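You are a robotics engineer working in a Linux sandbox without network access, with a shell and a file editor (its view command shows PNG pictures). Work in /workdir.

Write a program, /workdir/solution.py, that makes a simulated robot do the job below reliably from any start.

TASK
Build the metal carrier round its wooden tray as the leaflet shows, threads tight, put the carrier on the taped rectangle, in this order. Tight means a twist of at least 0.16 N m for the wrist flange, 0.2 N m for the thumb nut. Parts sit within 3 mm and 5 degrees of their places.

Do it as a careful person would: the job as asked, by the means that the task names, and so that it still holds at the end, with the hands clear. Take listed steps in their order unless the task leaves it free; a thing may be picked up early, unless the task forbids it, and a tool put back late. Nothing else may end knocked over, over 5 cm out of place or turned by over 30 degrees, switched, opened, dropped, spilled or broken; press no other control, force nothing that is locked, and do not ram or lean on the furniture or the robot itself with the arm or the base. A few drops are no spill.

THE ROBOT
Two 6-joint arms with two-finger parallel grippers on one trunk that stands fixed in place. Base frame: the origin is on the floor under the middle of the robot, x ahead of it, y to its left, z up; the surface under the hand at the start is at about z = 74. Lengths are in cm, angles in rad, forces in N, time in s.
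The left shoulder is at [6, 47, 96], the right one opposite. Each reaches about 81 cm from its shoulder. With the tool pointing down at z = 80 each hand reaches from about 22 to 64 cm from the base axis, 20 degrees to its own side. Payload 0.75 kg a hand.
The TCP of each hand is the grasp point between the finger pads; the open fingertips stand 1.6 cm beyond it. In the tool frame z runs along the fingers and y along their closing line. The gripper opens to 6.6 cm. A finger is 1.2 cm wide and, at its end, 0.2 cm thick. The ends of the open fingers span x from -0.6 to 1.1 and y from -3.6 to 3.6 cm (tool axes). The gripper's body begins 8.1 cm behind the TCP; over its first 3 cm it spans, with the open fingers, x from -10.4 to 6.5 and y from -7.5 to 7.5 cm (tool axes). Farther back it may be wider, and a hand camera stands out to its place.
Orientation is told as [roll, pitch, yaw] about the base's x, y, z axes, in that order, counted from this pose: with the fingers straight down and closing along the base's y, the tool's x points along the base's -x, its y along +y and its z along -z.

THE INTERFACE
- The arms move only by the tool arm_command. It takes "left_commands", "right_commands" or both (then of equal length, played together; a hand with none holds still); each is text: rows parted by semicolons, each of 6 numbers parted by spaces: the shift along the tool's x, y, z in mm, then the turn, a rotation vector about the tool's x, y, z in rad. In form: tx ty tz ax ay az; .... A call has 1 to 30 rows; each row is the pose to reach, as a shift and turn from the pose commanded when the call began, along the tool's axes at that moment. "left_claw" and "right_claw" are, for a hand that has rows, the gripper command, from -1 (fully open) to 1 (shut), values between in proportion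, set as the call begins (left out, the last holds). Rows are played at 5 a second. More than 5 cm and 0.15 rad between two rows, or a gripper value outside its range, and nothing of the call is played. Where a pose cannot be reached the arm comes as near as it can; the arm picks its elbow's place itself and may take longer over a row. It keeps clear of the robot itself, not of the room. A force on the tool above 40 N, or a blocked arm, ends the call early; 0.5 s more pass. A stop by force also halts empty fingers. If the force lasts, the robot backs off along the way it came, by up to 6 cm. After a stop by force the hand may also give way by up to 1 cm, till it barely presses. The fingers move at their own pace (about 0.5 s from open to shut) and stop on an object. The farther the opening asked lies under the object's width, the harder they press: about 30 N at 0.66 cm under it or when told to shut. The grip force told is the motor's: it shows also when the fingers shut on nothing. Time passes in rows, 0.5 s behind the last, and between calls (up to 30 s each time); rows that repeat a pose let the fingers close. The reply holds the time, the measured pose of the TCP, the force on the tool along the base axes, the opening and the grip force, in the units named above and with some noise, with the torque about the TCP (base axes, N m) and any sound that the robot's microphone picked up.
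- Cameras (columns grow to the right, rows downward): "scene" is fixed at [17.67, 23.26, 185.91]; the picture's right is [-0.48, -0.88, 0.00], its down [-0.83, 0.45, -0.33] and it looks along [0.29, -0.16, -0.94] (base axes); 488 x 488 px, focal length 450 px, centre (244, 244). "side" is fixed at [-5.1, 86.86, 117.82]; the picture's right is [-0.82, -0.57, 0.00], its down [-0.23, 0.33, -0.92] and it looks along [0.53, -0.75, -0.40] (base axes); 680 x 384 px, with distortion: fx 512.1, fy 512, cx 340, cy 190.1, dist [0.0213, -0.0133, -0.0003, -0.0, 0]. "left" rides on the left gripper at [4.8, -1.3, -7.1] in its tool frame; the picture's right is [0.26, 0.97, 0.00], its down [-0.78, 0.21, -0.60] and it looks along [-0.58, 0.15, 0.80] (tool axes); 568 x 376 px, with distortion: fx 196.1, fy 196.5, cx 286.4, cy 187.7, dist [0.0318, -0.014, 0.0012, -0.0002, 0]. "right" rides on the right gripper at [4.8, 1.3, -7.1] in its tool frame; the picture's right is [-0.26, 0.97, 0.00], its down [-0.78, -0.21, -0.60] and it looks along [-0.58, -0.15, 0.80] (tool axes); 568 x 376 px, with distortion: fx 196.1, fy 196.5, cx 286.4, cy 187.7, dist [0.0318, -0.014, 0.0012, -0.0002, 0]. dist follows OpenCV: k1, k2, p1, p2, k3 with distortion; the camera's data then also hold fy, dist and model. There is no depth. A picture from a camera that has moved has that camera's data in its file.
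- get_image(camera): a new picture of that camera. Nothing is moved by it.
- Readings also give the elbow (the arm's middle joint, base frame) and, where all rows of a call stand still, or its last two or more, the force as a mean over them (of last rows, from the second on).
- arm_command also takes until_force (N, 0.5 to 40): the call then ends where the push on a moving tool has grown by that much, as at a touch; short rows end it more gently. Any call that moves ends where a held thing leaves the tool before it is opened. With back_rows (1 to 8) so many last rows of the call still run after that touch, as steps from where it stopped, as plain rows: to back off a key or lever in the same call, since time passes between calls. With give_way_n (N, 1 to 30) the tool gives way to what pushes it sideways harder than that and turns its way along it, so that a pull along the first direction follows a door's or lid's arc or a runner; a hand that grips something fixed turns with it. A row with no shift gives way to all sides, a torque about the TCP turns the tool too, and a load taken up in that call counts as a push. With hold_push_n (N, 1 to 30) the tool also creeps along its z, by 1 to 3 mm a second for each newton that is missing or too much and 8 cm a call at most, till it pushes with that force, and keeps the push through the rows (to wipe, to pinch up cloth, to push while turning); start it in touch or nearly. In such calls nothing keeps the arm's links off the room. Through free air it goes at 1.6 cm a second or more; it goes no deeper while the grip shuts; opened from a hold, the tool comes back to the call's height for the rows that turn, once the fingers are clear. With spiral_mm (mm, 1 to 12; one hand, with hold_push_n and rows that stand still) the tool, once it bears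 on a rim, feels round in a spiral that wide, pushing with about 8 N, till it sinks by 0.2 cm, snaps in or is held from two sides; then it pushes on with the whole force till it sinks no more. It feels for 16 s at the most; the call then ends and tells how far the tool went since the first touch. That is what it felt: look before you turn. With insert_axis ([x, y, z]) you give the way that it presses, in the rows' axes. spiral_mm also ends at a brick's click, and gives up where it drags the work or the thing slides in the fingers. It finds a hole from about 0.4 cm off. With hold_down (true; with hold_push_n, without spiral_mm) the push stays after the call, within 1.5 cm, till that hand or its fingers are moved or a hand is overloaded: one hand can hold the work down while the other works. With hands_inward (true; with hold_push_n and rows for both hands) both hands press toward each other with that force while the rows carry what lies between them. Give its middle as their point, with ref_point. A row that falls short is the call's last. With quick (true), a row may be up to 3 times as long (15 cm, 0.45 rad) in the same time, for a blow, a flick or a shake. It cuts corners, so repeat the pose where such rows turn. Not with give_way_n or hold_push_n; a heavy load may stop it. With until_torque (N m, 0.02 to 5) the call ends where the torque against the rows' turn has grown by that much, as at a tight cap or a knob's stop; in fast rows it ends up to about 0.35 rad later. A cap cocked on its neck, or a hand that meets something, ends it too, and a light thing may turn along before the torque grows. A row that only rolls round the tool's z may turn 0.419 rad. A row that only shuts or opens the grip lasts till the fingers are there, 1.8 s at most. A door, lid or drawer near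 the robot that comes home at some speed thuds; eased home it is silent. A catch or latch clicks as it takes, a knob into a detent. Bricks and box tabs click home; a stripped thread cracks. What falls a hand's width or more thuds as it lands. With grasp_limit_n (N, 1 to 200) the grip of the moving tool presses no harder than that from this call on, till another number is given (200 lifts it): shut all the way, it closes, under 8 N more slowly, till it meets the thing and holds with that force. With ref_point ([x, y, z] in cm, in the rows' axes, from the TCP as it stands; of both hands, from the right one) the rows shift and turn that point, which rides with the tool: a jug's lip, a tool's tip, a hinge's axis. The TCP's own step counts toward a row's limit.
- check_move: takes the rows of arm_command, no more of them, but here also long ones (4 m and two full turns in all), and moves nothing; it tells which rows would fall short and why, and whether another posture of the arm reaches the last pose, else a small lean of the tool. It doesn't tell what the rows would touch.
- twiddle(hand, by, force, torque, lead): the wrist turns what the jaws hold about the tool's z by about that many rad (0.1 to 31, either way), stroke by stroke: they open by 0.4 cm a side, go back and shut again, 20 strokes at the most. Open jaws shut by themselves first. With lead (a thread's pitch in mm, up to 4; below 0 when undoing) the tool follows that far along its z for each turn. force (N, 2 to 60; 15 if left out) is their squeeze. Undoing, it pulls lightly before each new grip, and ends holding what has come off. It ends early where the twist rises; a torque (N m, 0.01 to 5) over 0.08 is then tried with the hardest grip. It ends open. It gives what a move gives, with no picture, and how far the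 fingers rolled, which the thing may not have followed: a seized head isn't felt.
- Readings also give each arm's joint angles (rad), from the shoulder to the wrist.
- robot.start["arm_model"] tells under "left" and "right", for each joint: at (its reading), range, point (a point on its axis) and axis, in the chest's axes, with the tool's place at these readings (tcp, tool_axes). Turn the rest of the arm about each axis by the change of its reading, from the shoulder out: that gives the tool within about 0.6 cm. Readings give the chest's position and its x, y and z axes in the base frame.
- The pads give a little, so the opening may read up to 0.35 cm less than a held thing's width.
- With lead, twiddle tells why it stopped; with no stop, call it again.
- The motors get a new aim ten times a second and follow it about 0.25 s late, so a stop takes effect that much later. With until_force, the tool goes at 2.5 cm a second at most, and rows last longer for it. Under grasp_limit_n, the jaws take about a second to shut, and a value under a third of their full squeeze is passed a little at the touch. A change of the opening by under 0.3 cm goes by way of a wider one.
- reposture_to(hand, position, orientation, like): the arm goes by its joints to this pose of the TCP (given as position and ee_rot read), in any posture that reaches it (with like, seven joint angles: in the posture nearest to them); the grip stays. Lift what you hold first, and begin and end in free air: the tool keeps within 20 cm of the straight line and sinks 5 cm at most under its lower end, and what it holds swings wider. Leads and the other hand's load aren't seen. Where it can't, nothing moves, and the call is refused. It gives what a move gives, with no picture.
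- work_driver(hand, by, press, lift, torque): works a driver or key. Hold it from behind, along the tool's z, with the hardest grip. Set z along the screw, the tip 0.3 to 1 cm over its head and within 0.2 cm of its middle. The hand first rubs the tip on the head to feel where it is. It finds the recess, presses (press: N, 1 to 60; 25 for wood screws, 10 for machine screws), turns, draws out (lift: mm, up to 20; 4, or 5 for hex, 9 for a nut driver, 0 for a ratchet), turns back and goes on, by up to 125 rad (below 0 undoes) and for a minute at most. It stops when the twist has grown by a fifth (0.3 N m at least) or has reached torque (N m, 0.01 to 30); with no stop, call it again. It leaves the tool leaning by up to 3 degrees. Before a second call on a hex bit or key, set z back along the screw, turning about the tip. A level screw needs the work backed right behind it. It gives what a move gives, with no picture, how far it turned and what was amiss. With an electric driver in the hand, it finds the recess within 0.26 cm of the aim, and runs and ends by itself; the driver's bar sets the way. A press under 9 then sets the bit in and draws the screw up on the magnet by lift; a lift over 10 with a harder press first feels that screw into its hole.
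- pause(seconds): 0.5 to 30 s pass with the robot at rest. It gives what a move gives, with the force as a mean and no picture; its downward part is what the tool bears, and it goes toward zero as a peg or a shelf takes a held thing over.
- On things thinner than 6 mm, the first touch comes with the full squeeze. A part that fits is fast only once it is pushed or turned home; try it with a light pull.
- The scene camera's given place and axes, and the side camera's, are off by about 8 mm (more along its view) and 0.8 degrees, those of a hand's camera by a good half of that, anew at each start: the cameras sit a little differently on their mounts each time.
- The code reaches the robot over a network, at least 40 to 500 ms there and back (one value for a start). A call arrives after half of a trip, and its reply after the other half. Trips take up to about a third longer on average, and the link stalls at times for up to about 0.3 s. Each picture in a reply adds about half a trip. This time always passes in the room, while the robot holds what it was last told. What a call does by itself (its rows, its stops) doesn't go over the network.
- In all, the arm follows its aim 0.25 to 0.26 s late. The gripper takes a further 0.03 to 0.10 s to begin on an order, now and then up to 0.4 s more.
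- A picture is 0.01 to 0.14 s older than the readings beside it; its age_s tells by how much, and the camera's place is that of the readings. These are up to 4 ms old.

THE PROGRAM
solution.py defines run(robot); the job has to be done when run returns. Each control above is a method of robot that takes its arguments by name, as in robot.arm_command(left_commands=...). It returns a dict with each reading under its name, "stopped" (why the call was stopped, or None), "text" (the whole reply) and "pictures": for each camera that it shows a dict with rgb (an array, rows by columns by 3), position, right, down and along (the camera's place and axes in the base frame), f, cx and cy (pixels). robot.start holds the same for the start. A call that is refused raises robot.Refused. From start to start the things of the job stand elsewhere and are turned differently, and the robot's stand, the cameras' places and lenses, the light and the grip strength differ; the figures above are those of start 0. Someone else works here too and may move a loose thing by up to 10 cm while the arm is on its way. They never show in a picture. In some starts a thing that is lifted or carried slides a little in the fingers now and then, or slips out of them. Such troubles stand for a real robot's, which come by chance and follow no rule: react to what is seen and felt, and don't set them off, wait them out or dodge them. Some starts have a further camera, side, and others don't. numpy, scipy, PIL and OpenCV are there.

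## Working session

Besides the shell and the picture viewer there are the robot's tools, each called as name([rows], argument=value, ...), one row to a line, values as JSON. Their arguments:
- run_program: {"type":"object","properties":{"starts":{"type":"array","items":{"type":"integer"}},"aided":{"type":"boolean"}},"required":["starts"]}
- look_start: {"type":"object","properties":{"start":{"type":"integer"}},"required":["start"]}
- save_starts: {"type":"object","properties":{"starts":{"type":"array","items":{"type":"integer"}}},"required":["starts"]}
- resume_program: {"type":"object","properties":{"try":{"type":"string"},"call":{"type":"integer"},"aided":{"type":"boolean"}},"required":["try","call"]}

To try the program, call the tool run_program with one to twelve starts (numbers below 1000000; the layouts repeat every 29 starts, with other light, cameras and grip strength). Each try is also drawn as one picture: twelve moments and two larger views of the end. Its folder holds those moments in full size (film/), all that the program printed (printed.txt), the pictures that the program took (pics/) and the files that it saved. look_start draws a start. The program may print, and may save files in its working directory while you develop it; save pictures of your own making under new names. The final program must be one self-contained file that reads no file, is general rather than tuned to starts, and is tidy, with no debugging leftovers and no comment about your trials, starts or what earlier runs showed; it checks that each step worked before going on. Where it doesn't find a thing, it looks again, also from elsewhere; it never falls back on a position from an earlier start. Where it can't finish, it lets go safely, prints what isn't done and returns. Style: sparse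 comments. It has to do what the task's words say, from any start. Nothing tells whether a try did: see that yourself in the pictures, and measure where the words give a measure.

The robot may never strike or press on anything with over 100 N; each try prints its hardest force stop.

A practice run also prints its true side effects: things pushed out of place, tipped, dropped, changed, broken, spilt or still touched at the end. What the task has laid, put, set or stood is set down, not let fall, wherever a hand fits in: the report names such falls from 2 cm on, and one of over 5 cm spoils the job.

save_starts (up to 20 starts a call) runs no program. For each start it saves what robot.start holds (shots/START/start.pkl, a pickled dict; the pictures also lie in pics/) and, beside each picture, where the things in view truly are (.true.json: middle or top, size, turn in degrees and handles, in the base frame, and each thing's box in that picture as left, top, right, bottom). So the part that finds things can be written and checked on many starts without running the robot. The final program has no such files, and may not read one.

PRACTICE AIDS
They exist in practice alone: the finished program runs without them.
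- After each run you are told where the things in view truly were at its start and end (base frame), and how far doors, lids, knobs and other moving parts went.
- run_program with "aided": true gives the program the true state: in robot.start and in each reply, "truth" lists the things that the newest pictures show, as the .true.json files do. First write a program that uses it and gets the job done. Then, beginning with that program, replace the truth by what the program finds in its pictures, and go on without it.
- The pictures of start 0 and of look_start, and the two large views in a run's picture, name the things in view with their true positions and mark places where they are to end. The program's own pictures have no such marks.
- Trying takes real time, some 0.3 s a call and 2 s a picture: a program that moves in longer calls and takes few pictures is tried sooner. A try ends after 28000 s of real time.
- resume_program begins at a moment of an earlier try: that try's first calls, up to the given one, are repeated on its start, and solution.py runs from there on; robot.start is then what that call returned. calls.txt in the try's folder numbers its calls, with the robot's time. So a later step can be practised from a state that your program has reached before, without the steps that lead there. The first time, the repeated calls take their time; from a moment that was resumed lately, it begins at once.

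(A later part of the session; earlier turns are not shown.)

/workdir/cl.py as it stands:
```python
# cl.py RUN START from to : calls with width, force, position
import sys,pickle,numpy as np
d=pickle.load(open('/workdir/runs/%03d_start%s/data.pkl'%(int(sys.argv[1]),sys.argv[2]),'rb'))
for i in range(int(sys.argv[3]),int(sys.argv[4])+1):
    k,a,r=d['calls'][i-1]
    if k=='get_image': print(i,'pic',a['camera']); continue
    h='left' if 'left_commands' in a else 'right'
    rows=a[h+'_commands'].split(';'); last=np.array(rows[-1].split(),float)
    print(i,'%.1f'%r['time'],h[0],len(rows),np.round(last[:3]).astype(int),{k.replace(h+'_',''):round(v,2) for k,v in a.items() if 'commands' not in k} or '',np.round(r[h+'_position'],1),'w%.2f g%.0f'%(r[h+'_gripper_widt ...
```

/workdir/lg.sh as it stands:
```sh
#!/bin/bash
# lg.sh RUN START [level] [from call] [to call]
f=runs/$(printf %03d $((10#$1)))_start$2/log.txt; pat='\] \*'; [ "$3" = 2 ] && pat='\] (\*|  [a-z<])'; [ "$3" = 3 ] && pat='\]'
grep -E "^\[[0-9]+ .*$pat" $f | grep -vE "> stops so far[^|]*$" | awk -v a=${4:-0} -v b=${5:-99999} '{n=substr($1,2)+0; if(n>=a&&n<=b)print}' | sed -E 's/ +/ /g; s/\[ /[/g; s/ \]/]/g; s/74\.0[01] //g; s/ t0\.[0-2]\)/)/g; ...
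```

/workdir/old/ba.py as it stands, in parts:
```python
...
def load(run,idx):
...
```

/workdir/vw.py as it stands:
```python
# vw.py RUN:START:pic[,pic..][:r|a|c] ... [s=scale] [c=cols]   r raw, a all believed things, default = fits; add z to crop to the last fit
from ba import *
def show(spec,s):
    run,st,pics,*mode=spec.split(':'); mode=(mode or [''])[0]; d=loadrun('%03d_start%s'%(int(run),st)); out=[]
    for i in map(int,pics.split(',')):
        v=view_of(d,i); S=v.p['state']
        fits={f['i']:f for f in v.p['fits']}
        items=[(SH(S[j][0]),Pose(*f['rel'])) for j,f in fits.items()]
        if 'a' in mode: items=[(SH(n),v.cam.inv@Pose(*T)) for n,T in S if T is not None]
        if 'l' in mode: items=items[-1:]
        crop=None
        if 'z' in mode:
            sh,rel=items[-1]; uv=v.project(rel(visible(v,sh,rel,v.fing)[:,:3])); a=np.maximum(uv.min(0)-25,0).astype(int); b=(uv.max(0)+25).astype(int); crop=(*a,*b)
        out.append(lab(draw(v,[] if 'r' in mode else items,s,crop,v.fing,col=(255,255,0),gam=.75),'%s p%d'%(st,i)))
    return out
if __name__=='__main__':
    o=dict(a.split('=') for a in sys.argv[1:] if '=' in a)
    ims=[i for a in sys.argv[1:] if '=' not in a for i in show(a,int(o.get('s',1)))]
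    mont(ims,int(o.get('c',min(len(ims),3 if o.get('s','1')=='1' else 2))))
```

```bash
cd /workdir && python cl.py 15 13 413 430; python cl.py 15 13 489 516; for s in 4 5 6 7 8 9 10 12 13 20; do echo "== $s"; W=150 ./lg.sh 15 $s 2 | awk '/STEP 5/{p=1} /STEP 6/{p=0} p' | grep -E "dipped|lower|take " | cut -d' ' -f4- ; done | head -120
```

```text
413 pic left
414 714.6 l 2 [ 2 -1  4]  [46.1 17.4 91.9] w0.35 g33 [ 3 -4 -1]  
415 715.6 l 2 [-2  1 -3]  [46.1 17.5 92. ] w0.35 g33 [-11   8  -6]  
416 716.7 l 2 [ 0 -1 10]  [46.1 17.5 91.8] w0.35 g33 [-12   9  -2]  
417 717.7 l 2 [ -3   1 -13]  [46.2 17.4 92. ] w0.35 g33 [-6  4 -6]  
418 719.8 l 7 [ 5 -1 25]  [46.  17.4 90.9] w0.35 g33 [-11   8   1]  
419 722.0 l 8 [  2   2 -12]  [46.  17.4 90.8] w0.35 g33 [ 12 -11   4]  
420 723.1 l 2 [ 3 -5 19]  [45.9 17.3 90.6] w0.35 g33 [ 2 -4  6]  
421 729.7 l 30 [0 0 0]  [45.7 17.3 90.2] w0.35 g34 [-2  0  4]  
422 731.4 l 5 [0 4 7]  [45.8 17.2 90. ] w0.35 g33 [ 0 -5 13]  
423 733.2 l 6 [0 0 2]  [45.8 17.2 89.9] w0.35 g33 [ 0 -6 13]  
424 734.2 l 2 [ 0 -7 -1]  [45.7 17.1 89.8] w0.35 g33 [-6  3  5]  
425 740.9 l 30 [0 0 0]  [45.6 17.1 89.6] w0.36 g33 [-7  2  3]  
426 742.8 l 6 [0 7 4]  [45.7 17.1 89.6] w0.36 g33 [-1 -5 15]  
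427 745.2 l 9 [ -7  -6 -58]  [45.7 17.2 92. ] w0.33 g32 [-1  2 -9]  
428 pic right
429 pic left
430 747.4 l 3 [ 1  5 26]  [46.1 17.2 91.7] w0.33 g33 [-12   9  -1]  
489 pic left
490 836.1 l 2 [  0   0 -10]  [46.3 17.3 91.8] w0.35 g33 [ 17 -14  -1]  
491 837.1 l 2 [1 1 0]  [46.3 17.3 91.8] w0.35 g34 [ 16 -13  -2]  
492 839.2 l 7 [ 0 -1 30]  [46.2 17.4 90.9] w0.35 g34 [-7  4  0]  
493 841.2 l 7 [  1  -1 -12]  [46.1 17.3 90.4] w0.35 g33 [ 15 -12   0]  
494 843.0 l 6 [ 2  1 24]  [46.  17.3 90.1] w0.35 g33 [ 2 -5 10]  
495 844.7 l 5 [0 1 3]  [46.  17.2 90. ] w0.35 g33 [ 2 -5 12]  
496 845.7 l 2 [ 0 -5  0]  [46.  17.2 89.9] w0.35 g33 [ 3 -4  8]  
497 852.4 l 30 [0 0 0]  [45.8 17.2 89.6] w0.35 g33 [-1 -2  4]  
498 854.2 l 6 [0 5 6]  [45.9 17.1 89.5] w0.35 g32 [-3 -4 13]  
499 855.4 l 2 [ 0 -7 -1]  [45.9 17.1 89.5] w0.37 g33 [-1  0 10]  
500 862.0 l 30 [0 0 0]  [45.8 17.1 89.4] w0.37 g33 [ 4 -6 11]  
501 863.7 l 5 [0 6 1]  [45.9 17.1 89.4] w0.37 g33 [ 2 -6 14]  
502 866.1 l 9 [ -3  -4 -59]  [45.7 17.4 90.8] w0.39 g33 [ -4   4 -21]  
503 pic right
504 pic left
505 868.7 l 5 [ 3  3 -3]  [45.8 17.7 91.7] w0.47 g33 [ -6   5 -19]  
506 870.8 l 7 [-11  19  23]  [48.1 17.9 90.8] w0.47 g33 [-20  14 -16]  
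507 pic right
508 pic left
509 873.3 l 5 [  3   1 -26]  [48.2 18.2 92.1] w0.44 g33 [-13   8 -20]  
510 875.2 l 6 [-6 18 24]  [49.8 18.9 90.9] w0.51 g34 [-23  13 -16]  
511 pic right
512 pic left
513 877.8 l 5 [  3  -1 -27]  [49.8 19.1 92.2] w0.57 g33 [-14   8 -21]  
514 880.0 l 8 [12 16  8]  [50.3 20.3 92.2] w0.68 g33 [ 14 -12  -4]  
515 pic right
516 pic left
== 4
* take left plate (60.28 43.12 75.00 y11.5) lean15 skew0 cost1.4
dipped [-0.05 -0.10 1.77|-0.9 0.3 -0.1] w0.35 F[-5. 1. 2.] T[-8.07 0.12 9.7] y0 t1
lower True calls 3 [0.14 -0.01 -0.06|-0.0 -0.2 0.0] w0.35 F[10. -3. 13.] T[-8.07 0.02 7.9] y0 t0
* take left plate (65.10 44.13 75.00 y11.5) lean30 skew-6 cost7.5
dipped [0.19 0.22 2.30|0.6 -0.2 -0.1] w0.34 F[-4. 5. 7.] T[8.24 -0.13 10.1] y-180 t1
lower False calls 7 [0.34 0.45 2.21|0.9 -0.4 -0.4] w0.34 F[-6. 8. 6.] T[8.35 -0.04 10.1] y-180 t0
dipped [-0.16 -0.04 1.62|0.3 0.6 0.4] w0.34 F[-5. 9. -3.] T[8.04 -0.22 9.5] y-180 t1
lower True calls 3 [0.12 0.13 0.12|0.3 -0.2 -0.0] w0.34 F[2. -2. 7.] T[8.14 -0.13 8.] y-180 t1
== 5
* take left plate (59.70 44.31 75.00 y3.0) lean-15 skew0 cost1.7
dipped [-0.01 -0.03 1.67|-0.7 0.1 0.0] w0.33 F[-3. 1. 2.] T[-8.12 0.16 9.7] y-180 t1
lower True calls 2 [0.01 0.01 0.14|0.1 -0.1 -0.1] w0.33 F[1. -1. 5.] T[-8.15 0.02 8.1] y179 t0
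* take left plate (64.59 44.68 74.99 y3.1) lean0 skew-12 cost8.4
dipped [-0.00 0.00 1.84|0.0 -0.1 0.1] w0.33 F[-1. 0. 3.] T[8.07 -0.08 9.8] y0 t0
lower True calls 3 [0.01 0.16 -0.06|0.5 0.0 -0.0] w0.33 F[6. -5. 13.] T[8.02 0.01 7.9] y0 t0
== 6
* take left plate (57.79 25.82 75.00 y13.0) lean-15 skew0 cost1.2
dipped [-0.05 -0.22 2.20|-0.5 0.1 0.2] w0.37 F[-3. 5. 5.] T[-8.23 -0.07 10.1] y1 t0
lower True calls 5 [0.00 0.07 0.02|0.0 -0.0 -0.2] w0.37 F[0. -4. 5.] T[-8.11 0.1 8.] y0 t1
* take left plate (62.67 26.86 75.00 y13.1) lean30 skew0 cost2.3
dipped [0.07 -0.08 2.22|0.2 0.4 -0.3] w0.34 F[-7. 7. 4.] T[8.4 0.13 10.1] y0 t1
lower False calls 7 [0.04 -0.62 1.98|-1.2 -0.1 -0.0] w0.34 F[3. -5. 10.] T[8.23 0.25 9.8] y0 t3
dipped [0.06 -0.22 2.28|-0.2 0.6 -0.3] w0.34 F[-7. 6. 7.] T[8.48 0.08 10.1] y0 t1
lower False calls 7 [0.07 -0.55 2.25|-1.1 -0.3 -0.0] w0.34 F[2. -2. 9.] T[8.28 -0.03 10.1] y0 t0
dipped [0.07 -0.15 2.35|-0.8 0.6 -0.1] w0.34 F[-3. 2. 8.] T[8.45 0.22 10.2] y1 t1
lower False calls 7 [0.07 -0.41 2.22|-1.2 -0.3 0.1] w0.34 F[-2. 1. 7.] T[8.34 0.05 10.1] y1 t0
dipped [0.19 -0.23 2.26|-0.1 0.5 0.3] w0.34 F[-5. 5. 8.] T[8.56 0.02 10.1] y1 t0
lower False calls 7 [0.21 -0.63 2.24|-1.1 -0.2 0.3] w0.34 F[1. 0. 7.] T[8.45 -0.14 10.1] y1 t0
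dipped [0.15 0.09 2.23|0.3 0.3 0.2] w0.34 F[-3. 4. 6.] T[8.51 0.3 10.1] y1 t0
lower False calls 7 [0.18 -0.29 2.19|-0.9 -0.2 0.1] w0.34 F[-2. 3. 5.] T[8.45 0.22 10.1] y1 t0
dipped [0.05 -0.32 2.28|-0.2 0.5 0.3] w0.34 F[-3. 3. 8.] T[8.42 -0. 10.1] y1 t0
lower False calls 7 [-0.00 -0.58 2.23|-1.1 -0.3 0.2] w0.34 F[1. -3. 10.] T[8.28 -0.03 10.1] y0 t0
dipped [0.22 -0.20 2.27|-0.4 -0.2 0.3] w0.34 F[-3. 3. 9.] T[8.55 0.01 10.1] y0 t0
lower False calls 7 [0.22 -0.48 2.24|-1.1 -0.4 -0.0] w0.34 F[1. -1. 10.] T[8.49 -0.07 10.1] y-1 t0
dipped [-0.15 -0.00 2.07|-0.2 0.2 0.1] w0.34 F[-4. 2. 3.] T[8.25 0.11 9.9] y0 t0
lower True calls 4 [-0.13 -0.08 0.15|-0.3 -0.2 0.2] w0.34 F[3. -1. 6.] T[8.11 0.08 8.] y0 t1
== 7
* take left plate (54.80 30.23 75.00 y-2.0) lean0 skew0 cost0.8
dipped [0.06 -0.10 1.76|0.5 -0.3 0.1] w0.35 F[3. -3. 2.] T[-8.11 -0.06 9.6] y-180 t1
lower True calls 3 [-0.02 -0.14 0.05|-0.1 -0.0 0.0] w0.35 F[6. -6. 12.] T[-8.17 0.01 7.9] y-180 t0
* take left plate (59.77 30.13 75.00 y-2.1) lean-30 skew0 cost2.5
dipped [-0.01 -0.00 1.73|0.6 0.2 -0.2] w0.34 F[-0. 1. 4.] T[8.05 -0.06 9.6] y0 t1
lower True calls 2 [0.01 -0.05 0.18|0.0 -0.0 -0.0] w0.34 F[2. -1. 4.] T[8.05 -0.06 8.1] y0 t0
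== 8
* take left plate (58.54 36.21 75.00 y163.3) lean0 skew0 cost1.6
dipped [0.05 -0.18 1.91|-0.0 -0.3 0.1] w0.35 F[0. 0. 4.] T[-8.19 0.04 9.8] y-180 t1
lower True calls 3 [-0.05 -0.33 -0.03|-0.4 0.2 0.1] w0.35 F[8. -7. 10.] T[-8.09 0.04 7.9] y-180 t1
* take left plate (63.40 34.88 75.00 y163.2) lean0 skew12 cost8.4
dipped [0.08 0.06 1.65|0.6 -0.7 -0.2] w0.37 F[-5. 3. 1.] T[8.11 -0.04 9.5] y0 t1
lower True calls 3 [0.01 -0.07 0.01|-0.1 0.1 -0.0] w0.37 F[3. -1. 11.] T[8.11 -0.14 7.9] y0 t0
== 9
* take left plate (60.23 34.99 75.00 y12.8) lean-15 skew0 cost1.5
dipped [-0.17 0.24 2.21|0.6 -0.2 -0.2] w0.33 F[-6. 3. 4.] T[-8.34 0.01 10.1] y179 t0
lower False calls 7 [-0.10 0.51 2.18|1.1 0.2 -0.1] w0.33 F[1. -1. 10.] T[-8.2 0.15 10.1] y179 t1
dipped [0.03 0.11 1.87|-0.0 -0.6 -0.2] w0.33 F[-7. 4. 1.] T[-8.2 0.01 9.8] y179 t1
lower True calls 3 [-0.00 0.16 -0.04|0.2 -0.1 0.0] w0.33 F[4. -2. 8.] T[-8.06 0.01 7.9] y-180 t0
* take left plate (65.05 36.12 75.00 y13.0) lean-30 skew0 cost6.0
dipped [0.05 0.03 1.95|-0.6 -0.1 0.0] w0.36 F[-2. 2. 4.] T[8.13 -0.06 9.9] y-180 t1
lower True calls 4 [0.01 0.27 -0.01|0.6 -0.1 0.1] w0.36 F[-2. 3. 4.] T[8.06 0.01 7.9] y-180 t0
== 10
* take left plate (54.46 30.66 75.00 y168.8) lean-15 skew0 cost0.9
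dipped [0.02 -0.04 1.92|0.3 -0.0 0.1] w0.32 F[-1. 1. 6.] T[-8.07 -0.14 9.8] y0 t0
lower True calls 3 [-0.11 -0.04 -0.04|-0.1 0.1 -0.1] w0.32 F[1. -2. 10.] T[-8.13 -0.06 7.9] y0 t0
* take left plate (59.34 29.69 75.00 y168.8) lean-30 skew0 cost4.5
dipped [-0.11 -0.18 2.14|-0.3 0.4 0.5] w0.33 F[-4. 4. 9.] T[8.11 -0.12 9.9] y1 t0
lower True calls 3 [-0.06 -0.12 0.13|-0.2 0.1 0.1] w0.33 F[2. -0. 5.] T[8.11 -0.12 8.] y0 t0
== 12
* take left plate (54.41 29.75 75.00 y31.0) lean0 skew0 cost0.6
dipped [0.00 -0.00 1.67|-0.8 0.5 -0.1] w0.32 F[-1. 2. 3.] T[-8.12 0.04 9.5] y0 t1
lower True calls 2 [0.10 0.04 0.17|-0.0 -0.1 0.0] w0.32 F[1. -0. 5.] T[-8.1 -0.06 8.] y0 t0
* take left plate (58.70 32.53 75.00 y31.1) lean15 skew0 cost0.7
dipped [0.00 -0.20 1.61|-0.8 0.4 0.3] w0.33 F[-3. 6. 1.] T[8.09 -0.03 9.6] y-180 t1
lower True calls 3 [0.25 -0.02 -0.01|0.1 -0.2 -0.1] w0.36 F[-3. -2. 8.] T[8.09 -0.03 7.9] y-180 t1
== 13
* take left plate (54.50 33.90 75.00 y0.0) lean-15 skew0 cost0.7
dipped [-0.10 -0.09 1.77|0.6 0.0 0.2] w0.32 F[-1. -1. 2.] T[-8.02 -0.12 9.7] y0 t1
lower True calls 3 [-0.07 -0.12 0.01|-0.1 0.2 0.0] w0.32 F[0. -2. 4.] T[-8.02 -0.12 7.9] y0 t0
* take left plate (59.48 33.69 75.00 y0.0) lean-15 skew0 cost1.9
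dipped [-0.00 -0.19 2.06|-0.4 -0.7 -0.2] w0.35 F[-4. 3. 5.] T[8.06 -0.28 10.] y-1 t1
lower False calls 7 [0.06 -0.20 0.99|-0.7 -0.1 -0.0] w0.35 F[-1. 2. 11.] T[8.15 -1.12 9.3] y-1 t9
dipped [0.13 -0.16 2.15|-0.2 0.3 0.1] w0.35 F[-12. 9. 2.] T[8.34 -0.25 10.1] y0 t0
lower False calls 7 [0.18 -0.40 2.13|-0.9 -0.4 -0.1] w0.35 F[3. -1. 11.] T[8.28 -0.33 10.1] y0 t0
dipped [0.03 -0.12 2.15|-0.2 0.4 -0.1] w0.35 F[-6. 5. 6.] T[8.34 -0.25 10.1] y0 t1
lower False calls 7 [0.11 -0.49 2.08|-1.1 -0.3 0.1] w0.35 F[3. -4. 15.] T[8.28 -0.33 10.1] y0 t1
dipped [-0.06 -0.15 2.07|0.7 -0.2 0.3] w0.35 F[-10. 8. 3.] T[8.15 -0.48 10.1] y0 t1
lower False calls 7 [0.04 -0.14 0.95|-0.2 -0.0 0.1] w0.35 F[-4. 4. 12.] T[8.14 -0.84 9.3] y1 t9
dipped [-0.23 0.28 1.78|1.3 0.5 -0.2] w0.35 F[-11. 8. 1.] T[8.1 0.08 9.8] y0 t1
lower False calls 8 [-0.60 -0.16 0.43|-0.3 0.2 -0.5] w0.36 F[-1. -5. 15.] T[7.75 -0.03 8.5] y0 t3
dipped [-0.06 -0.20 2.08|0.4 -0.2 0.0] w0.33 F[-11. 9. 3.] T[8.07 -0.28 10.1] y0 t0
lower False calls 7 [-0.24 -0.26 1.26|-0.4 0.1 -0.2] w0.33 F[1. -3. 14.] T[8. -0.86 9.5] y0 t6
dipped [-0.10 -0.03 1.94|0.8 0.4 -0.3] w0.33 F[-3. 1. 5.] T[8.15 -0.34 10.] y-1 t1
lower False calls 8 [-0.53 -0.31 0.35|-0.1 -0.1 -0.3] w0.37 F[5. -10. 14.] T[7.7 -0.12 8.4] y0 t3
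dipped [-0.24 0.19 1.75|0.8 0.5 0.2] w0.35 F[-7. 4. 0.] T[7.97 -0.08 9.8] y0 t1
lower False calls 9 [-0.58 -0.07 0.34|-0.1 -0.1 -0.4] w0.37 F[2. -6. 14.] T[7.76 -0.04 8.4] y0 t3
dipped [0.10 0.00 1.82|-0.3 0.3 0.2] w0.31 F[-16. 4. 2.] T[20.06 6.37 10.3] y141 t0
lower False calls 7 [0.38 0.05 1.76|-0.2 -0.8 -0.1] w0.31 F[4. -0. 13.] T[20.14 6.31 10.3] y141 t0
dipped [0.12 -0.05 1.95|-0.0 0.6 0.1] w0.31 F[-18. 5. 3.] T[20.07 6.23 10.3] y141 t0
lower False calls 7 [0.45 -0.03 1.87|-0.2 -0.8 -0.1] w0.31 F[8. -4. 14.] T[20.21 6.24 10.3] y141 t0
dipped [-0.18 -0.02 1.41|-0.2 0.7 0.0] w0.31 F[-4. 1. 1.] T[20.05 6.51 9.9] y141 t0
lower True calls 2 [-0.11 0.05 0.02|-0.2 0.1 0.1] w0.31 F[5. -1. 3.] T[20.12 6.59 8.5] y141 t0
* take left plate (55.96 35.23 75.00 y2.8 t0.4) lean-15 skew0 cost0.8
dipped [0.92 -1.74 4.46|-3.5 -1.0 0.2] w0.34 F[-19. -6. 27.] T[7.54 -1.4 12.5] y176 t1
lower False calls 7 [1.28 -0.66 4.39|-1.5 -0.7 1.4] w0.33 F[4. -1. 12.] T[7.66 -0.97 12.6] y177 t1
== 20
* take left plate (58.71 36.52 75.00 y17.7) lean15 skew0 cost0.8
dipped [-0.08 -0.16 1.65|-1.0 0.1 -0.2] w0.34 F[-8. 4. 0.] T[-8.13 0.03 9.6] y0 t1
lower True calls 2 [-0.06 -0.08 0.17|-0.1 0.2 -0.2] w0.34 F[2. -2. 3.] T[-8.13 0.03 8.2] y0 t0
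* take left plate (63.50 38.13 75.00 y18.0) lean30 skew0 cost2.0
dipped [0.21 0.02 2.20|0.0 -0.9 -0.0] w0.36 F[-4. 5. 6.] T[8.4 0.17 10.1] y-180 t1
lower False calls 7 [0.31 0.38 2.15|0.9 -0.6 -0.2] w0.36 F[2. -3. 11.] T[8.48 0.28 10.1] y-180 t1
dipped [0.19 -0.01 2.20|-0.1 -0.1 0.1] w0.36 F[-4. 8. 5.] T[8.5 0.19 10.1] y-179 t0
lower False calls 7 [0.35 0.48 2.12|1.0 -0.2 -0.5] w0.36 F[1. -4. 11.] T[8.66 0.42 10.1] y-180 t0
dipped [0.17 -0.15 2.22|-0.5 0.1 -0.1] w0.36 F[-5. 7. 5.] T[8.52 0.09 10.1] y-179 t0
lower False calls 7 [0.29 0.33 2.15|0.9 -0.2 -0.5] w0.36 F[0. -3. 10.] T[8.58 0.31 10.1] y-180 t0
dipped [0.11 0.02 2.21|-0.3 0.3 -0.2] w0.36 F[-6. 8. 6.] T[8.48 0.28 10.1] y-180 t0
lower False calls 7 [0.31 0.63 2.14|1.1 -0.3 -0.4] w0.36 F[0. -4. 10.] T[8.52 0.6 10.1] y-180 t0
dipped [-0.28 -0.11 1.78|-0.6 0.2 -0.1] w0.36 F[-2. 7. 1.] T[8.11 0.1 9.7] y-180 t1
lower True calls 3 [-0.02 -0.01 -0.02|0.1 -0.0 -0.2] w0.36 F[-1. -1. 8.] T[8.21 0.12 7.9] y-180 t1
```

```bash
cd /workdir && W=170 ./lg.sh 15 6 3 | awk '/STEP 5/{p=1} /STEP 6/{p=0} p' | sed -n '22,62p'; W=170 ./lg.sh 15 20 3 | awk '/STEP 5/{p=1} /STEP 6/{p=0} p' | awk '/take left/{n++} n==2' | sed -n '1,28p'
```

```text
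[348 651s p97] 96 left plate sh0.76 ti0.50 pa0.53 off1.9 d [-0.25 0.24 -0.14] [0.5 0.2 0.4]
[348 651s p97] 96 left plate sh0.67 ti0.50 pa0.59 off0.7 d [0.23 -0.4 0.2] [-1.3 -0.8 0.3]
[348 651s p97] sight plate [-0.02 0.07 3.32|0.4 -0.1 0.3] w0.37 F[-2. 6. -1.] T[-8.09 -0.04 11.2] y1 t1
[348 651s p97] aligned [-0.02 0.07 3.32|0.4 -0.1 0.3]
[354 660s p97] settle True 6 [0.05 -0.08 0.70|-0.7 -0.3 0.3]
[356 660s p99] 97 right carrier sh0.90 ti0.94 pa0.66 off1.7 d [0.18 -0. 0.08] [0.1 0.1 -0.2]
[356 660s p99] 97 right plate sh0.85 ti0.50 pa0.69 off1.4 d [0.22 -0.12 0.09] [-0.1 -0.2 -0.3]
[356 660s p99] 97 right plate sh0.82 ti0.50 pa0.71 off1.7 d [0.22 -0.13 0.71] [0.8 0.3 0.1]
[356 660s p99] 98 left carrier sh0.86 ti0.82 pa0.49 off1.6 d [-0.18 -0. -0.06] [-0.1 -0.1 0.2]
[356 660s p99] 98 left plate sh0.77 ti0.50 pa0.53 off1.7 d [-0.27 0.21 -0.11] [0.4 0.3 0.3]
[356 660s p99] 98 left plate sh0.78 ti0.50 pa0.53 off1.5 d [-0.31 0.26 0.43] [0.7 0.6 0.4]
[356 660s p99] sight plate [-0.07 -0.18 2.78|-0.8 0.0 0.3] w0.37 F[1. -3. -2.] T[-8.14 -0.13 10.7] y1 t0
[356 660s p99] aligned [-0.07 -0.18 2.78|-0.8 0.0 0.3]
[358 664s p99] settle True 2 [0.00 -0.05 0.59|-0.8 -0.5 0.1]
[359 666s p99] dipped [-0.05 -0.22 2.20|-0.5 0.1 0.2] w0.37 F[-3. 5. 5.] T[-8.23 -0.07 10.1] y1 t0
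[362 676s p99] feel [-0.13 -0.67 2.14|-1.4 0.3 0.1] -> [-0.06 -0.14 1.44|-0.5 0.2 -0.3] w0.37 F[2. -6. 4.]
[364 680s p99] lower True calls 5 [0.00 0.07 0.02|0.0 -0.0 -0.2] w0.37 F[0. -4. 5.] T[-8.11 0.1 8.] y0 t1
[366 680s p101] 99 right carrier sh0.90 ti0.95 pa0.65 off1.4 d [0.17 -0.01 0.06] [0.1 0. -0.2]
[366 680s p101] 99 right plate sh0.84 ti0.50 pa0.66 off1.2 d [0.24 -0.21 0.1] [-0.4 -0.4 -0.1]
[366 680s p101] 99 right plate sh0.80 ti0.50 pa0.66 off1.6 d [0.22 -0.2 0.7] [0.1 0.1 0.2]
[366 680s p101] 100 left carrier sh0.88 ti0.90 pa0.46 off1.4 d [-0.12 0.02 -0.04] [-0.2 -0. 0.1]
[366 680s p101] 100 left plate sh0.77 ti0.50 pa0.50 off1.4 d [-0.18 0.18 -0.12] [0.3 0.1 0.1]
[366 680s p101] 100 left plate sh0.78 ti0.50 pa0.50 off1.3 d [-0.21 0.22 0.42] [0.6 0.2 0.1]
[366 680s p101] sight plate [-0.04 0.00 0.02|-0.6 -0.1 -0.1] w0.37 F[0. -4. 5.] T[-8.11 0.1 7.9] y0 t0
[369 685s p101] settle True 3 [0.06 -0.01 -0.03|-0.8 -0.7 0.0]
[374 690s p103] 101 right carrier sh0.90 ti0.94 pa0.65 off1.3 d [0.13 -0.04 0.05] [0.1 0.1 -0.1]
[374 690s p103] 101 right plate sh0.80 ti0.50 pa0.69 off1.4 d [-0.18 0.02 -0.01] [0.2 0.7 0.3]
[374 690s p103] 102 left carrier sh0.87 ti0.87 pa0.49 off1.4 d [-0.12 0.03 -0.06] [-0.1 -0. 0.2]
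[374 690s p103] 102 left plate sh0.77 ti0.50 pa0.65 off0.7 d [-0.08 0.18 0.01] [0.1 -0.1 -0.4]
[374 690s p103] * installed plate [-0.01 -0.17 -0.02|-0.8 0.2 0.0] T[-8.03 0.04 7.9] y1 t0
[374 690s p103] * take left plate (62.67 26.86 75.00 y13.1) lean30 skew0 cost2.3
[378 705s p104] 103 left rack sh0.97 ti1.00 pa0.52 off1.1 d [0.07 0.11 0.05] [-0. 0. -0.1]
[378 705s p104] 103 left plate sh0.84 ti0.50 pa0.84 off0.9 d [0.08 -0.04 0.03] [0.1 -0.3 -0.2]
[379 707s p104] settle True 0 [-0.07 -0.02 -0.08|-0.0 -0.0 -0.2]
[380 710s p104] settle True 0 [0.07 -0.01 0.06|0.1 -0.0 -0.1]
[383 714s p105] 104 left plate sh0.86 ti0.50 pa0.51 off1.1 d [-0.07 0.01 0.15] [0.4 0.3 -0.4]
[383 714s p105] 104 left plate sh0.84 ti0.50 pa0.50 off1.5 d [-0.1 0.09 0.74] [-0.2 0.2 -0.3]
[383 714s p105] taken w0.34 F[-2. -0. -8.] inhand [0.07 0.05 -0.05|-0.2 0.0 0.0] T[34.37 -0.6 12.2] y-22 t0
[386 728s p105] watch 1 dist 25 [-0.63 -0.39 0.67]
[388 728s p107] 105 right carrier sh0.96 ti1.00 pa0.17 off0.8 d [0.13 0.04 0.03] [0.1 -0. 0.1]
[388 728s p107] 105 right plate sh0.93 ti0.50 pa0.78 off1.6 d [0.14 -0.15 -0.04] [0.3 0.2 0.4]
[294 490s p89] * take left plate (63.50 38.13 75.00 y18.0) lean30 skew0 cost2.0
[298 502s p90] 89 left rack sh0.99 ti1.00 pa0.47 off0.9 d [0.19 0.06 -0.03] [0. -0. -0.1]
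[298 502s p90] 89 left plate sh0.90 ti0.50 pa0.73 off0.9 d [0.05 -0.09 -0.05] [0.1 0.1 -0.2]
[300 505s p90] settle True 1 [0.04 0.06 0.17|-0.4 -0.1 -0.4]
[304 510s p90] settle True 3 [-0.02 0.07 0.07|-0.3 -0.2 -0.2]
[307 514s p91] 90 left plate sh0.90 ti0.50 pa0.52 off1.6 d [0.07 0.3 -0.09] [0.7 0. -0.1]
[307 514s p91] 90 left plate sh0.90 ti0.50 pa0.53 off1.2 d [0.11 0.12 0.31] [0.4 -0.1 -0.1]
[307 514s p91] taken w0.36 F[-2. -1. -10.] inhand [-0.24 -0.14 0.04|0.3 -0.8 0.1] T[-23.04 20.17 12.2] y119 t0
[311 531s p91] watch 1 dist 25 [-0.69 -0.33 0.65]
[313 531s p93] 91 right carrier sh0.87 ti0.74 pa0.32 off1.2 d [0.27 0.14 0.01] [0. 0. 0.1]
[313 531s p93] 91 right plate sh0.86 ti0.50 pa0.85 off1.5 d [-0. 0.13 0.01] [-0.1 -0.4 -0.2]
[313 531s p93] 91 right plate sh0.87 ti0.50 pa0.85 off1.8 d [0. 0.12 0.61] [-0.1 -0.4 -0.2]
[313 531s p93] 92 left carrier sh0.92 ti0.81 pa0.10 off0.5 d [0.03 -0.03 -0.01] [-0. 0.1 -0.1]
[313 531s p93] 92 left plate sh0.86 ti0.50 pa0.52 off0.8 d [-0.09 -0.04 0.09] [0. 0.3 -0.]
[313 531s p93] 92 left plate sh0.86 ti0.50 pa0.51 off1.5 d [-0.13 -0.03 0.74] [0. 0.3 -0.]
[313 531s p93] sight plate [0.23 -0.31 4.37|-0.2 -0.3 -0.0] w0.36 F[1. -1. 4.] T[8.29 -0.27 12.3] y-180 t0
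[316 534s p95] 93 right carrier sh0.84 ti0.72 pa0.30 off0.5 d [0.01 0.09 0.02] [0. -0.1 0.]
[316 534s p95] 93 right plate sh0.84 ti0.50 pa0.87 off1.1 d [0.01 0.04 0.05] [-0.2 -0.2 -0.3]
[316 534s p95] 93 right plate sh0.84 ti0.50 pa0.87 off1.6 d [0. 0.04 0.65] [-0.2 -0.2 -0.3]
[316 534s p95] 94 left carrier sh0.93 ti0.86 pa0.10 off0.6 d [0.03 -0.06 -0.01] [-0. 0.1 -0.1]
[316 534s p95] 94 left plate sh0.85 ti0.50 pa0.51 off0.7 d [-0.11 0.03 0.07] [0.2 0.4 0.1]
[316 534s p95] 94 left plate sh0.85 ti0.50 pa0.51 off1.4 d [-0.13 0.03 0.69] [0.2 0.4 0.1]
[316 534s p95] sight plate [0.31 0.14 3.18|-0.2 -0.7 0.0] w0.36 F[-0. -3. 4.] T[8.31 0.15 11.1] y-180 t1
[316 534s p95] aligned [0.31 0.14 3.18|-0.2 -0.7 0.0]
[324 542s p95] settle True 8 [0.04 0.05 0.70|-1.3 -0.3 0.0]
[326 542s p97] 95 right carrier sh0.86 ti0.68 pa0.28 off0.6 d [-0. 0.11 0.02] [-0. 0. 0.1]
[326 542s p97] 95 right plate sh0.83 ti0.50 pa0.88 off1.0 d [-0.02 0.04 0.07] [-0.2 -0. -0.2]
[326 542s p97] 95 right plate sh0.83 ti0.50 pa0.88 off1.5 d [-0.01 0.04 0.67] [-0.2 -0.1 -0.1]
```

```bash
cd /workdir && python vw.py 15:20:95,96 15:6:109,110 s=1 c=2;  W=170 ./lg.sh 15 6 3 388 404 | grep -v settle | head -40
```

```text
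[388 728s p107] 105 right carrier sh0.96 ti1.00 pa0.17 off0.8 d [0.13 0.04 0.03] [0.1 -0. 0.1]
[388 728s p107] 105 right plate sh0.93 ti0.50 pa0.78 off1.6 d [0.14 -0.15 -0.04] [0.3 0.2 0.4]
[388 728s p107] 105 right plate sh0.92 ti0.50 pa0.78 off1.3 d [0.14 -0.15 0.56] [0.4 0.2 0.3]
[388 728s p107] 106 left carrier sh0.89 ti0.96 pa0.23 off0.7 d [-0.06 0.15 -0.02] [0. 0. 0.]
[388 728s p107] 106 left plate sh0.80 ti0.50 pa0.50 off1.3 d [-0.22 0.36 0.04] [1. 0.4 -0.5]
[388 728s p107] 106 left plate sh0.79 ti0.50 pa0.51 off1.7 d [-0.28 0.44 0.78] [0.8 0.4 -0.4]
[388 728s p107] sight plate [0.15 0.16 4.19|0.0 -0.3 -0.3] w0.34 F[3. -2. 4.] T[8.18 0.17 12.] y0 t0
[391 732s p109] 107 right carrier sh0.94 ti0.99 pa0.16 off0.8 d [0.04 -0.13 0.03] [0.1 -0. -0.1]
[391 732s p109] 107 right plate sh0.93 ti0.50 pa0.80 off1.5 d [0.06 -0.19 -0.06] [-0.1 0.4 0.6]
[391 732s p109] 107 right plate sh0.93 ti0.50 pa0.80 off1.4 d [0.06 -0.19 0.54] [-0.1 0.4 0.6]
[391 732s p109] 108 left carrier sh0.88 ti0.95 pa0.21 off0.6 d [-0.02 0.14 -0.02] [0. 0. 0.]
[391 732s p109] 108 left plate sh0.78 ti0.50 pa0.51 off1.4 d [-0.15 0.29 0.07] [0.7 0. -0.7]
[391 732s p109] 108 left plate sh0.78 ti0.50 pa0.52 off1.8 d [-0.17 0.34 0.8] [0.5 -0.1 -0.7]
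[391 732s p109] sight plate [0.16 0.14 3.11|-0.2 -0.2 0.0] w0.34 F[2. -2. 4.] T[8.23 0.25 11.] y0 t0
[391 732s p109] aligned [0.16 0.14 3.11|-0.2 -0.2 0.0]
[402 744s p111] 109 right carrier sh0.94 ti1.00 pa0.09 off0.6 d [0.03 -0.14 0.01] [0. 0. 0.1]
[402 744s p111] 109 right plate sh0.91 ti0.50 pa0.81 off1.1 d [0.04 -0.03 -0.06] [0.4 0.3 0.3]
[402 744s p111] 109 right plate sh0.91 ti0.50 pa0.81 off1.2 d [0.04 -0.03 0.54] [0.4 0.3 0.3]
[402 744s p111] 110 left carrier sh0.92 ti0.93 pa0.21 off0.5 d [-0.02 0.11 -0.01] [0. 0. -0.]
[402 744s p111] 110 left plate sh0.76 ti0.50 pa0.51 off1.0 d [-0.09 0.11 0.06] [0.1 -0.1 -0.4]
[402 744s p111] 110 left plate sh0.76 ti0.50 pa0.51 off1.6 d [-0.1 0.14 0.76] [-0.2 -0.2 -0.4]
[402 744s p111] sight plate [0.34 0.04 2.66|0.0 -0.1 0.1] w0.34 F[-5. 4. 1.] T[8.48 0.08 10.5] y1 t0
[402 744s p111] aligned [0.34 0.04 2.66|0.0 -0.1 0.1]
```

View /workdir/v/a.png

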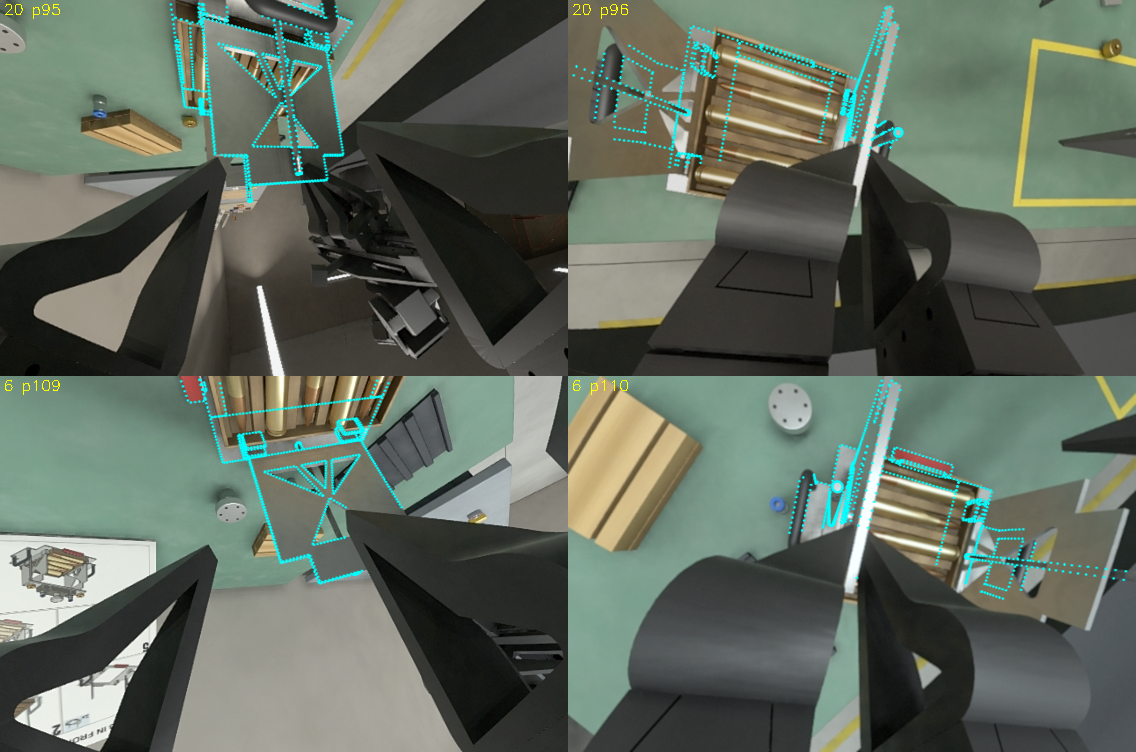

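```bash
cd /workdir && cat cl.py | head -30; python - <<'E'
import pickle,numpy as np
np.set_printoptions(precision=3,suppress=True,linewidth=200)
d=pickle.load(open('runs/015_start13/data.pkl','rb'))
for n in list(range(416,428))+list(range(491,503)):
    k,a,r=d['calls'][n-1]
    if k!='arm_command': continue
    P=[t for t in r.get('truth',[]) if 'plate' in t['name']]; P=max(P,key=lambda t:t['centre'][1]); C=[t for t in r['truth'] if t['name']=='carrier'][0]
    print(n,np.array(r['left_joint angles']),a['left_commands'].split(';')[-1][:52],P['centre'],P['yaw'],P['tilt'],C['centre'],C['yaw'],np.round(r['left_moment'],2))
E
```

```text
# cl.py RUN START from to : calls with width, force, position
import sys,pickle,numpy as np
d=pickle.load(open('/workdir/runs/%03d_start%s/data.pkl'%(int(sys.argv[1]),sys.argv[2]),'rb'))
for i in range(int(sys.argv[3]),int(sys.argv[4])+1):
    k,a,r=d['calls'][i-1]
    if k=='get_image': print(i,'pic',a['camera']); continue
    h='left' if 'left_commands' in a else 'right'
    rows=a[h+'_commands'].split(';'); last=np.array(rows[-1].split(),float)
    print(i,'%.1f'%r['time'],h[0],len(rows),np.round(last[:3]).astype(int),{k.replace(h+'_',''):round(v,2) for k,v in a.items() if 'commands' not in k} or '',np.round(r[h+'_position'],1),'w%.2f g%.0f'%(r[h+'_gripper_width'],r[h+'_finger_force']),np.round(r[h+'_force']).astype(int),(r['stopped'] or '')[:70],r.get('heard') or '')
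416 [ 0.634  0.536  0.     1.269  0.003  1.328 -0.281] 0.04959 -1.10771 10.17345 0.01076 0.01761 0.00254 [46.9, 16.5, 84.7] 38.0 0 [40.8, 10.9, 82.9] 38.0 [ 0.05 -0.02  0.  ]
417 [ 0.634  0.536  0.     1.262  0.002  1.33  -0.281] -2.53115 0.93223 -12.77016 -0.00860 -0.02228 0.00031 [47.0, 16.4, 84.9] 38.0 1 [40.8, 10.9, 82.9] 38.0 [0.02 0.09 0.  ]
418 [ 0.635  0.559  0.     1.26   0.007  1.337 -0.283] 4.55123 -1.31188 24.57260 0.01506 0.05171 0.00183 [46.7, 16.5, 83.8] 38.0 1 [40.8, 10.9, 82.9] 38.0 [ 0.17 -0.02  0.  ]
419 [ 0.637  0.538  0.     1.302  0.003  1.285 -0.278] 1.93427 2.00909 -12.14124 -0.01846 -0.05519 -0.00814 [46.7, 16.4, 83.7] 38.0 0 [40.8, 10.9, 82.9] 38.0 [ 0.36  0.4  -0.02]
420 [ 0.639  0.538  0.     1.309  0.005  1.278 -0.278] 3.06605 -4.84060 19.35165 0.01615 0.04589 0.00613 [46.7, 16.4, 83.4] 38.0 1 [40.8, 10.9, 82.9] 38.0 [0.17 0.02 0.04]
421 [ 0.639  0.546  0.     1.307  0.01   1.285 -0.281] 0.00000 0.00000 0.00000 0.00000 0.00000 -0.00000 [46.5, 16.4, 83.1] 38.0 1 [40.8, 10.9, 82.9] 38.0 [0.25 0.02 0.07]
422 [ 0.641  0.546  0.     1.314  0.009  1.267 -0.281] -0.12232 4.05187 7.15871 -0.00519 -0.00766 -0.00350 [46.6, 16.3, 82.9] 38.0 2 [40.8, 11.0, 82.9] 38.0 [ 0.53 -0.04 -0.02]
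423 [ 0.641  0.546  0.     1.316  0.007  1.264 -0.281] 0.03456 -0.00728 2.16527 -0.00001 -0.00000 -0.00280 [46.6, 16.3, 82.8] 38.0 2 [40.8, 11.0, 82.9] 38.0 [ 0.62 -0.08  0.04]
424 [ 0.644  0.548  0.     1.318  0.003  1.262 -0.278] -0.30634 -7.04951 -0.88392 0.00925 0.00962 0.01129 [46.6, 16.3, 82.7] 38.0 2 [40.8, 11.0, 82.9] 38.0 [ 0.05 -0.66  0.07]
425 [ 0.642  0.552  0.     1.318  0.012  1.264 -0.283] 0.00000 0.00000 0.00000 0.00000 0.00000 -0.00000 [46.5, 16.3, 82.5] 38.0 3 [40.8, 11.0, 82.9] 38.0 [ 0.21 -0.48 -0.02]
426 [ 0.644  0.552  0.     1.321  0.007  1.257 -0.279] 0.40091 7.07487 4.48474 -0.00927 -0.00963 -0.01133 [46.6, 16.3, 82.5] 38.0 3 [40.9, 11.0, 82.9] 38.0 [ 0.61 -0.35  0.01]
427 [ 0.641  0.527  0.     1.278  0.007  1.326 -0.281] -7.20222 -6.45031 -57.55592 -0.00629 -0.05327 0.0141 [46.5, 16.3, 84.9] 38.0 1 [40.9, 11.0, 82.9] 38.0 [-0.17 -0.21 -0.01]
491 [ 0.641  0.583  0.     1.189 -0.01   1.412 -0.286] 1.04878 0.58502 -0.07738 -0.00653 0.00393 0.00360 [47.0, 16.4, 84.8] 38.0 0 [41.0, 11.1, 82.9] 38.0 [0.   0.03 0.04]
492 [ 0.639  0.602  0.     1.187 -0.01   1.414 -0.286] -0.46970 -1.33740 29.93506 0.02151 0.05345 -0.00039 [46.9, 16.5, 83.8] 38.0 1 [41.0, 11.1, 82.9] 38.0 [0.07 0.2  0.02]
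493 [ 0.642  0.59   0.     1.223 -0.016  1.374 -0.283] 1.16012 -0.81819 -12.38960 -0.02130 -0.05185 0.00013 [46.9, 16.5, 83.4] 38.0 1 [41.0, 11.1, 82.9] 38.0 [ 0.24  0.23 -0.01]
494 [ 0.644  0.59   0.     1.236 -0.014  1.356 -0.283] 2.29520 0.86592 24.43990 0.01677 0.03764 -0.00119 [46.8, 16.4, 83.0] 38.0 1 [41.0, 11.1, 82.9] 38.0 [0.58 0.07 0.01]
495 [ 0.646  0.59   0.     1.239 -0.014  1.351 -0.283] 0.01774 0.51874 3.22966 -0.00258 0.00076 0.00055 [46.8, 16.4, 82.9] 38.0 2 [41.0, 11.1, 82.9] 38.0 [0.63 0.01 0.02]
496 [ 0.646  0.59   0.     1.243 -0.014  1.347 -0.281] 0.18999 -4.53319 -0.29208 0.00240 0.00758 0.00348 [46.8, 16.4, 82.9] 38.0 2 [41.0, 11.1, 82.9] 38.0 [ 0.37 -0.11  0.03]
497 [ 0.649  0.597  0.     1.243 -0.012  1.353 -0.281] 0.00000 0.00000 0.00000 0.00000 0.00000 0.00000 [46.7, 16.4, 82.5] 38.0 3 [41.0, 11.1, 82.9] 38.0 [ 0.19 -0.24  0.02]
498 [ 0.649  0.597  0.     1.243 -0.014  1.344 -0.281] -0.29293 5.05346 5.67788 -0.00497 -0.00682 -0.00291 [46.8, 16.4, 82.5] 37.0 3 [41.0, 11.1, 82.9] 37.0 [ 0.74 -0.28  0.02]
499 [ 0.649  0.597  0.     1.244 -0.016  1.344 -0.279] -0.19987 -6.65035 -0.95488 0.00478 0.01176 0.00692 [46.8, 16.4, 82.4] 37.0 3 [41.0, 11.1, 82.9] 37.0 [ 0.09 -0.52  0.03]
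500 [ 0.649  0.599  0.     1.244 -0.016  1.344 -0.281] 0.00000 0.00000 0.00000 0.00000 -0.00000 0.00000 [46.8, 16.3, 82.4] 37.0 3 [41.0, 11.1, 82.9] 37.0 [ 0.41 -0.19  0.05]
501 [ 0.649  0.599  0.     1.244 -0.014  1.344 -0.281] -0.08822 5.63398 1.19521 0.00034 -0.01328 -0.00822 [46.8, 16.3, 82.4] 37.0 3 [41.0, 11.1, 82.9] 37.0 [ 0.87 -0.35  0.05]
502 [ 0.651  0.597  0.     1.201 -0.026  1.417 -0.278] -3.16720 -4.37681 -58.80568 -0.01876 -0.04975 0.0104 [46.8, 17.2, 83.7] 38.0 7 [41.2, 11.9, 83.7] 38.0 [ 0.3  -0.83 -0.01]
```

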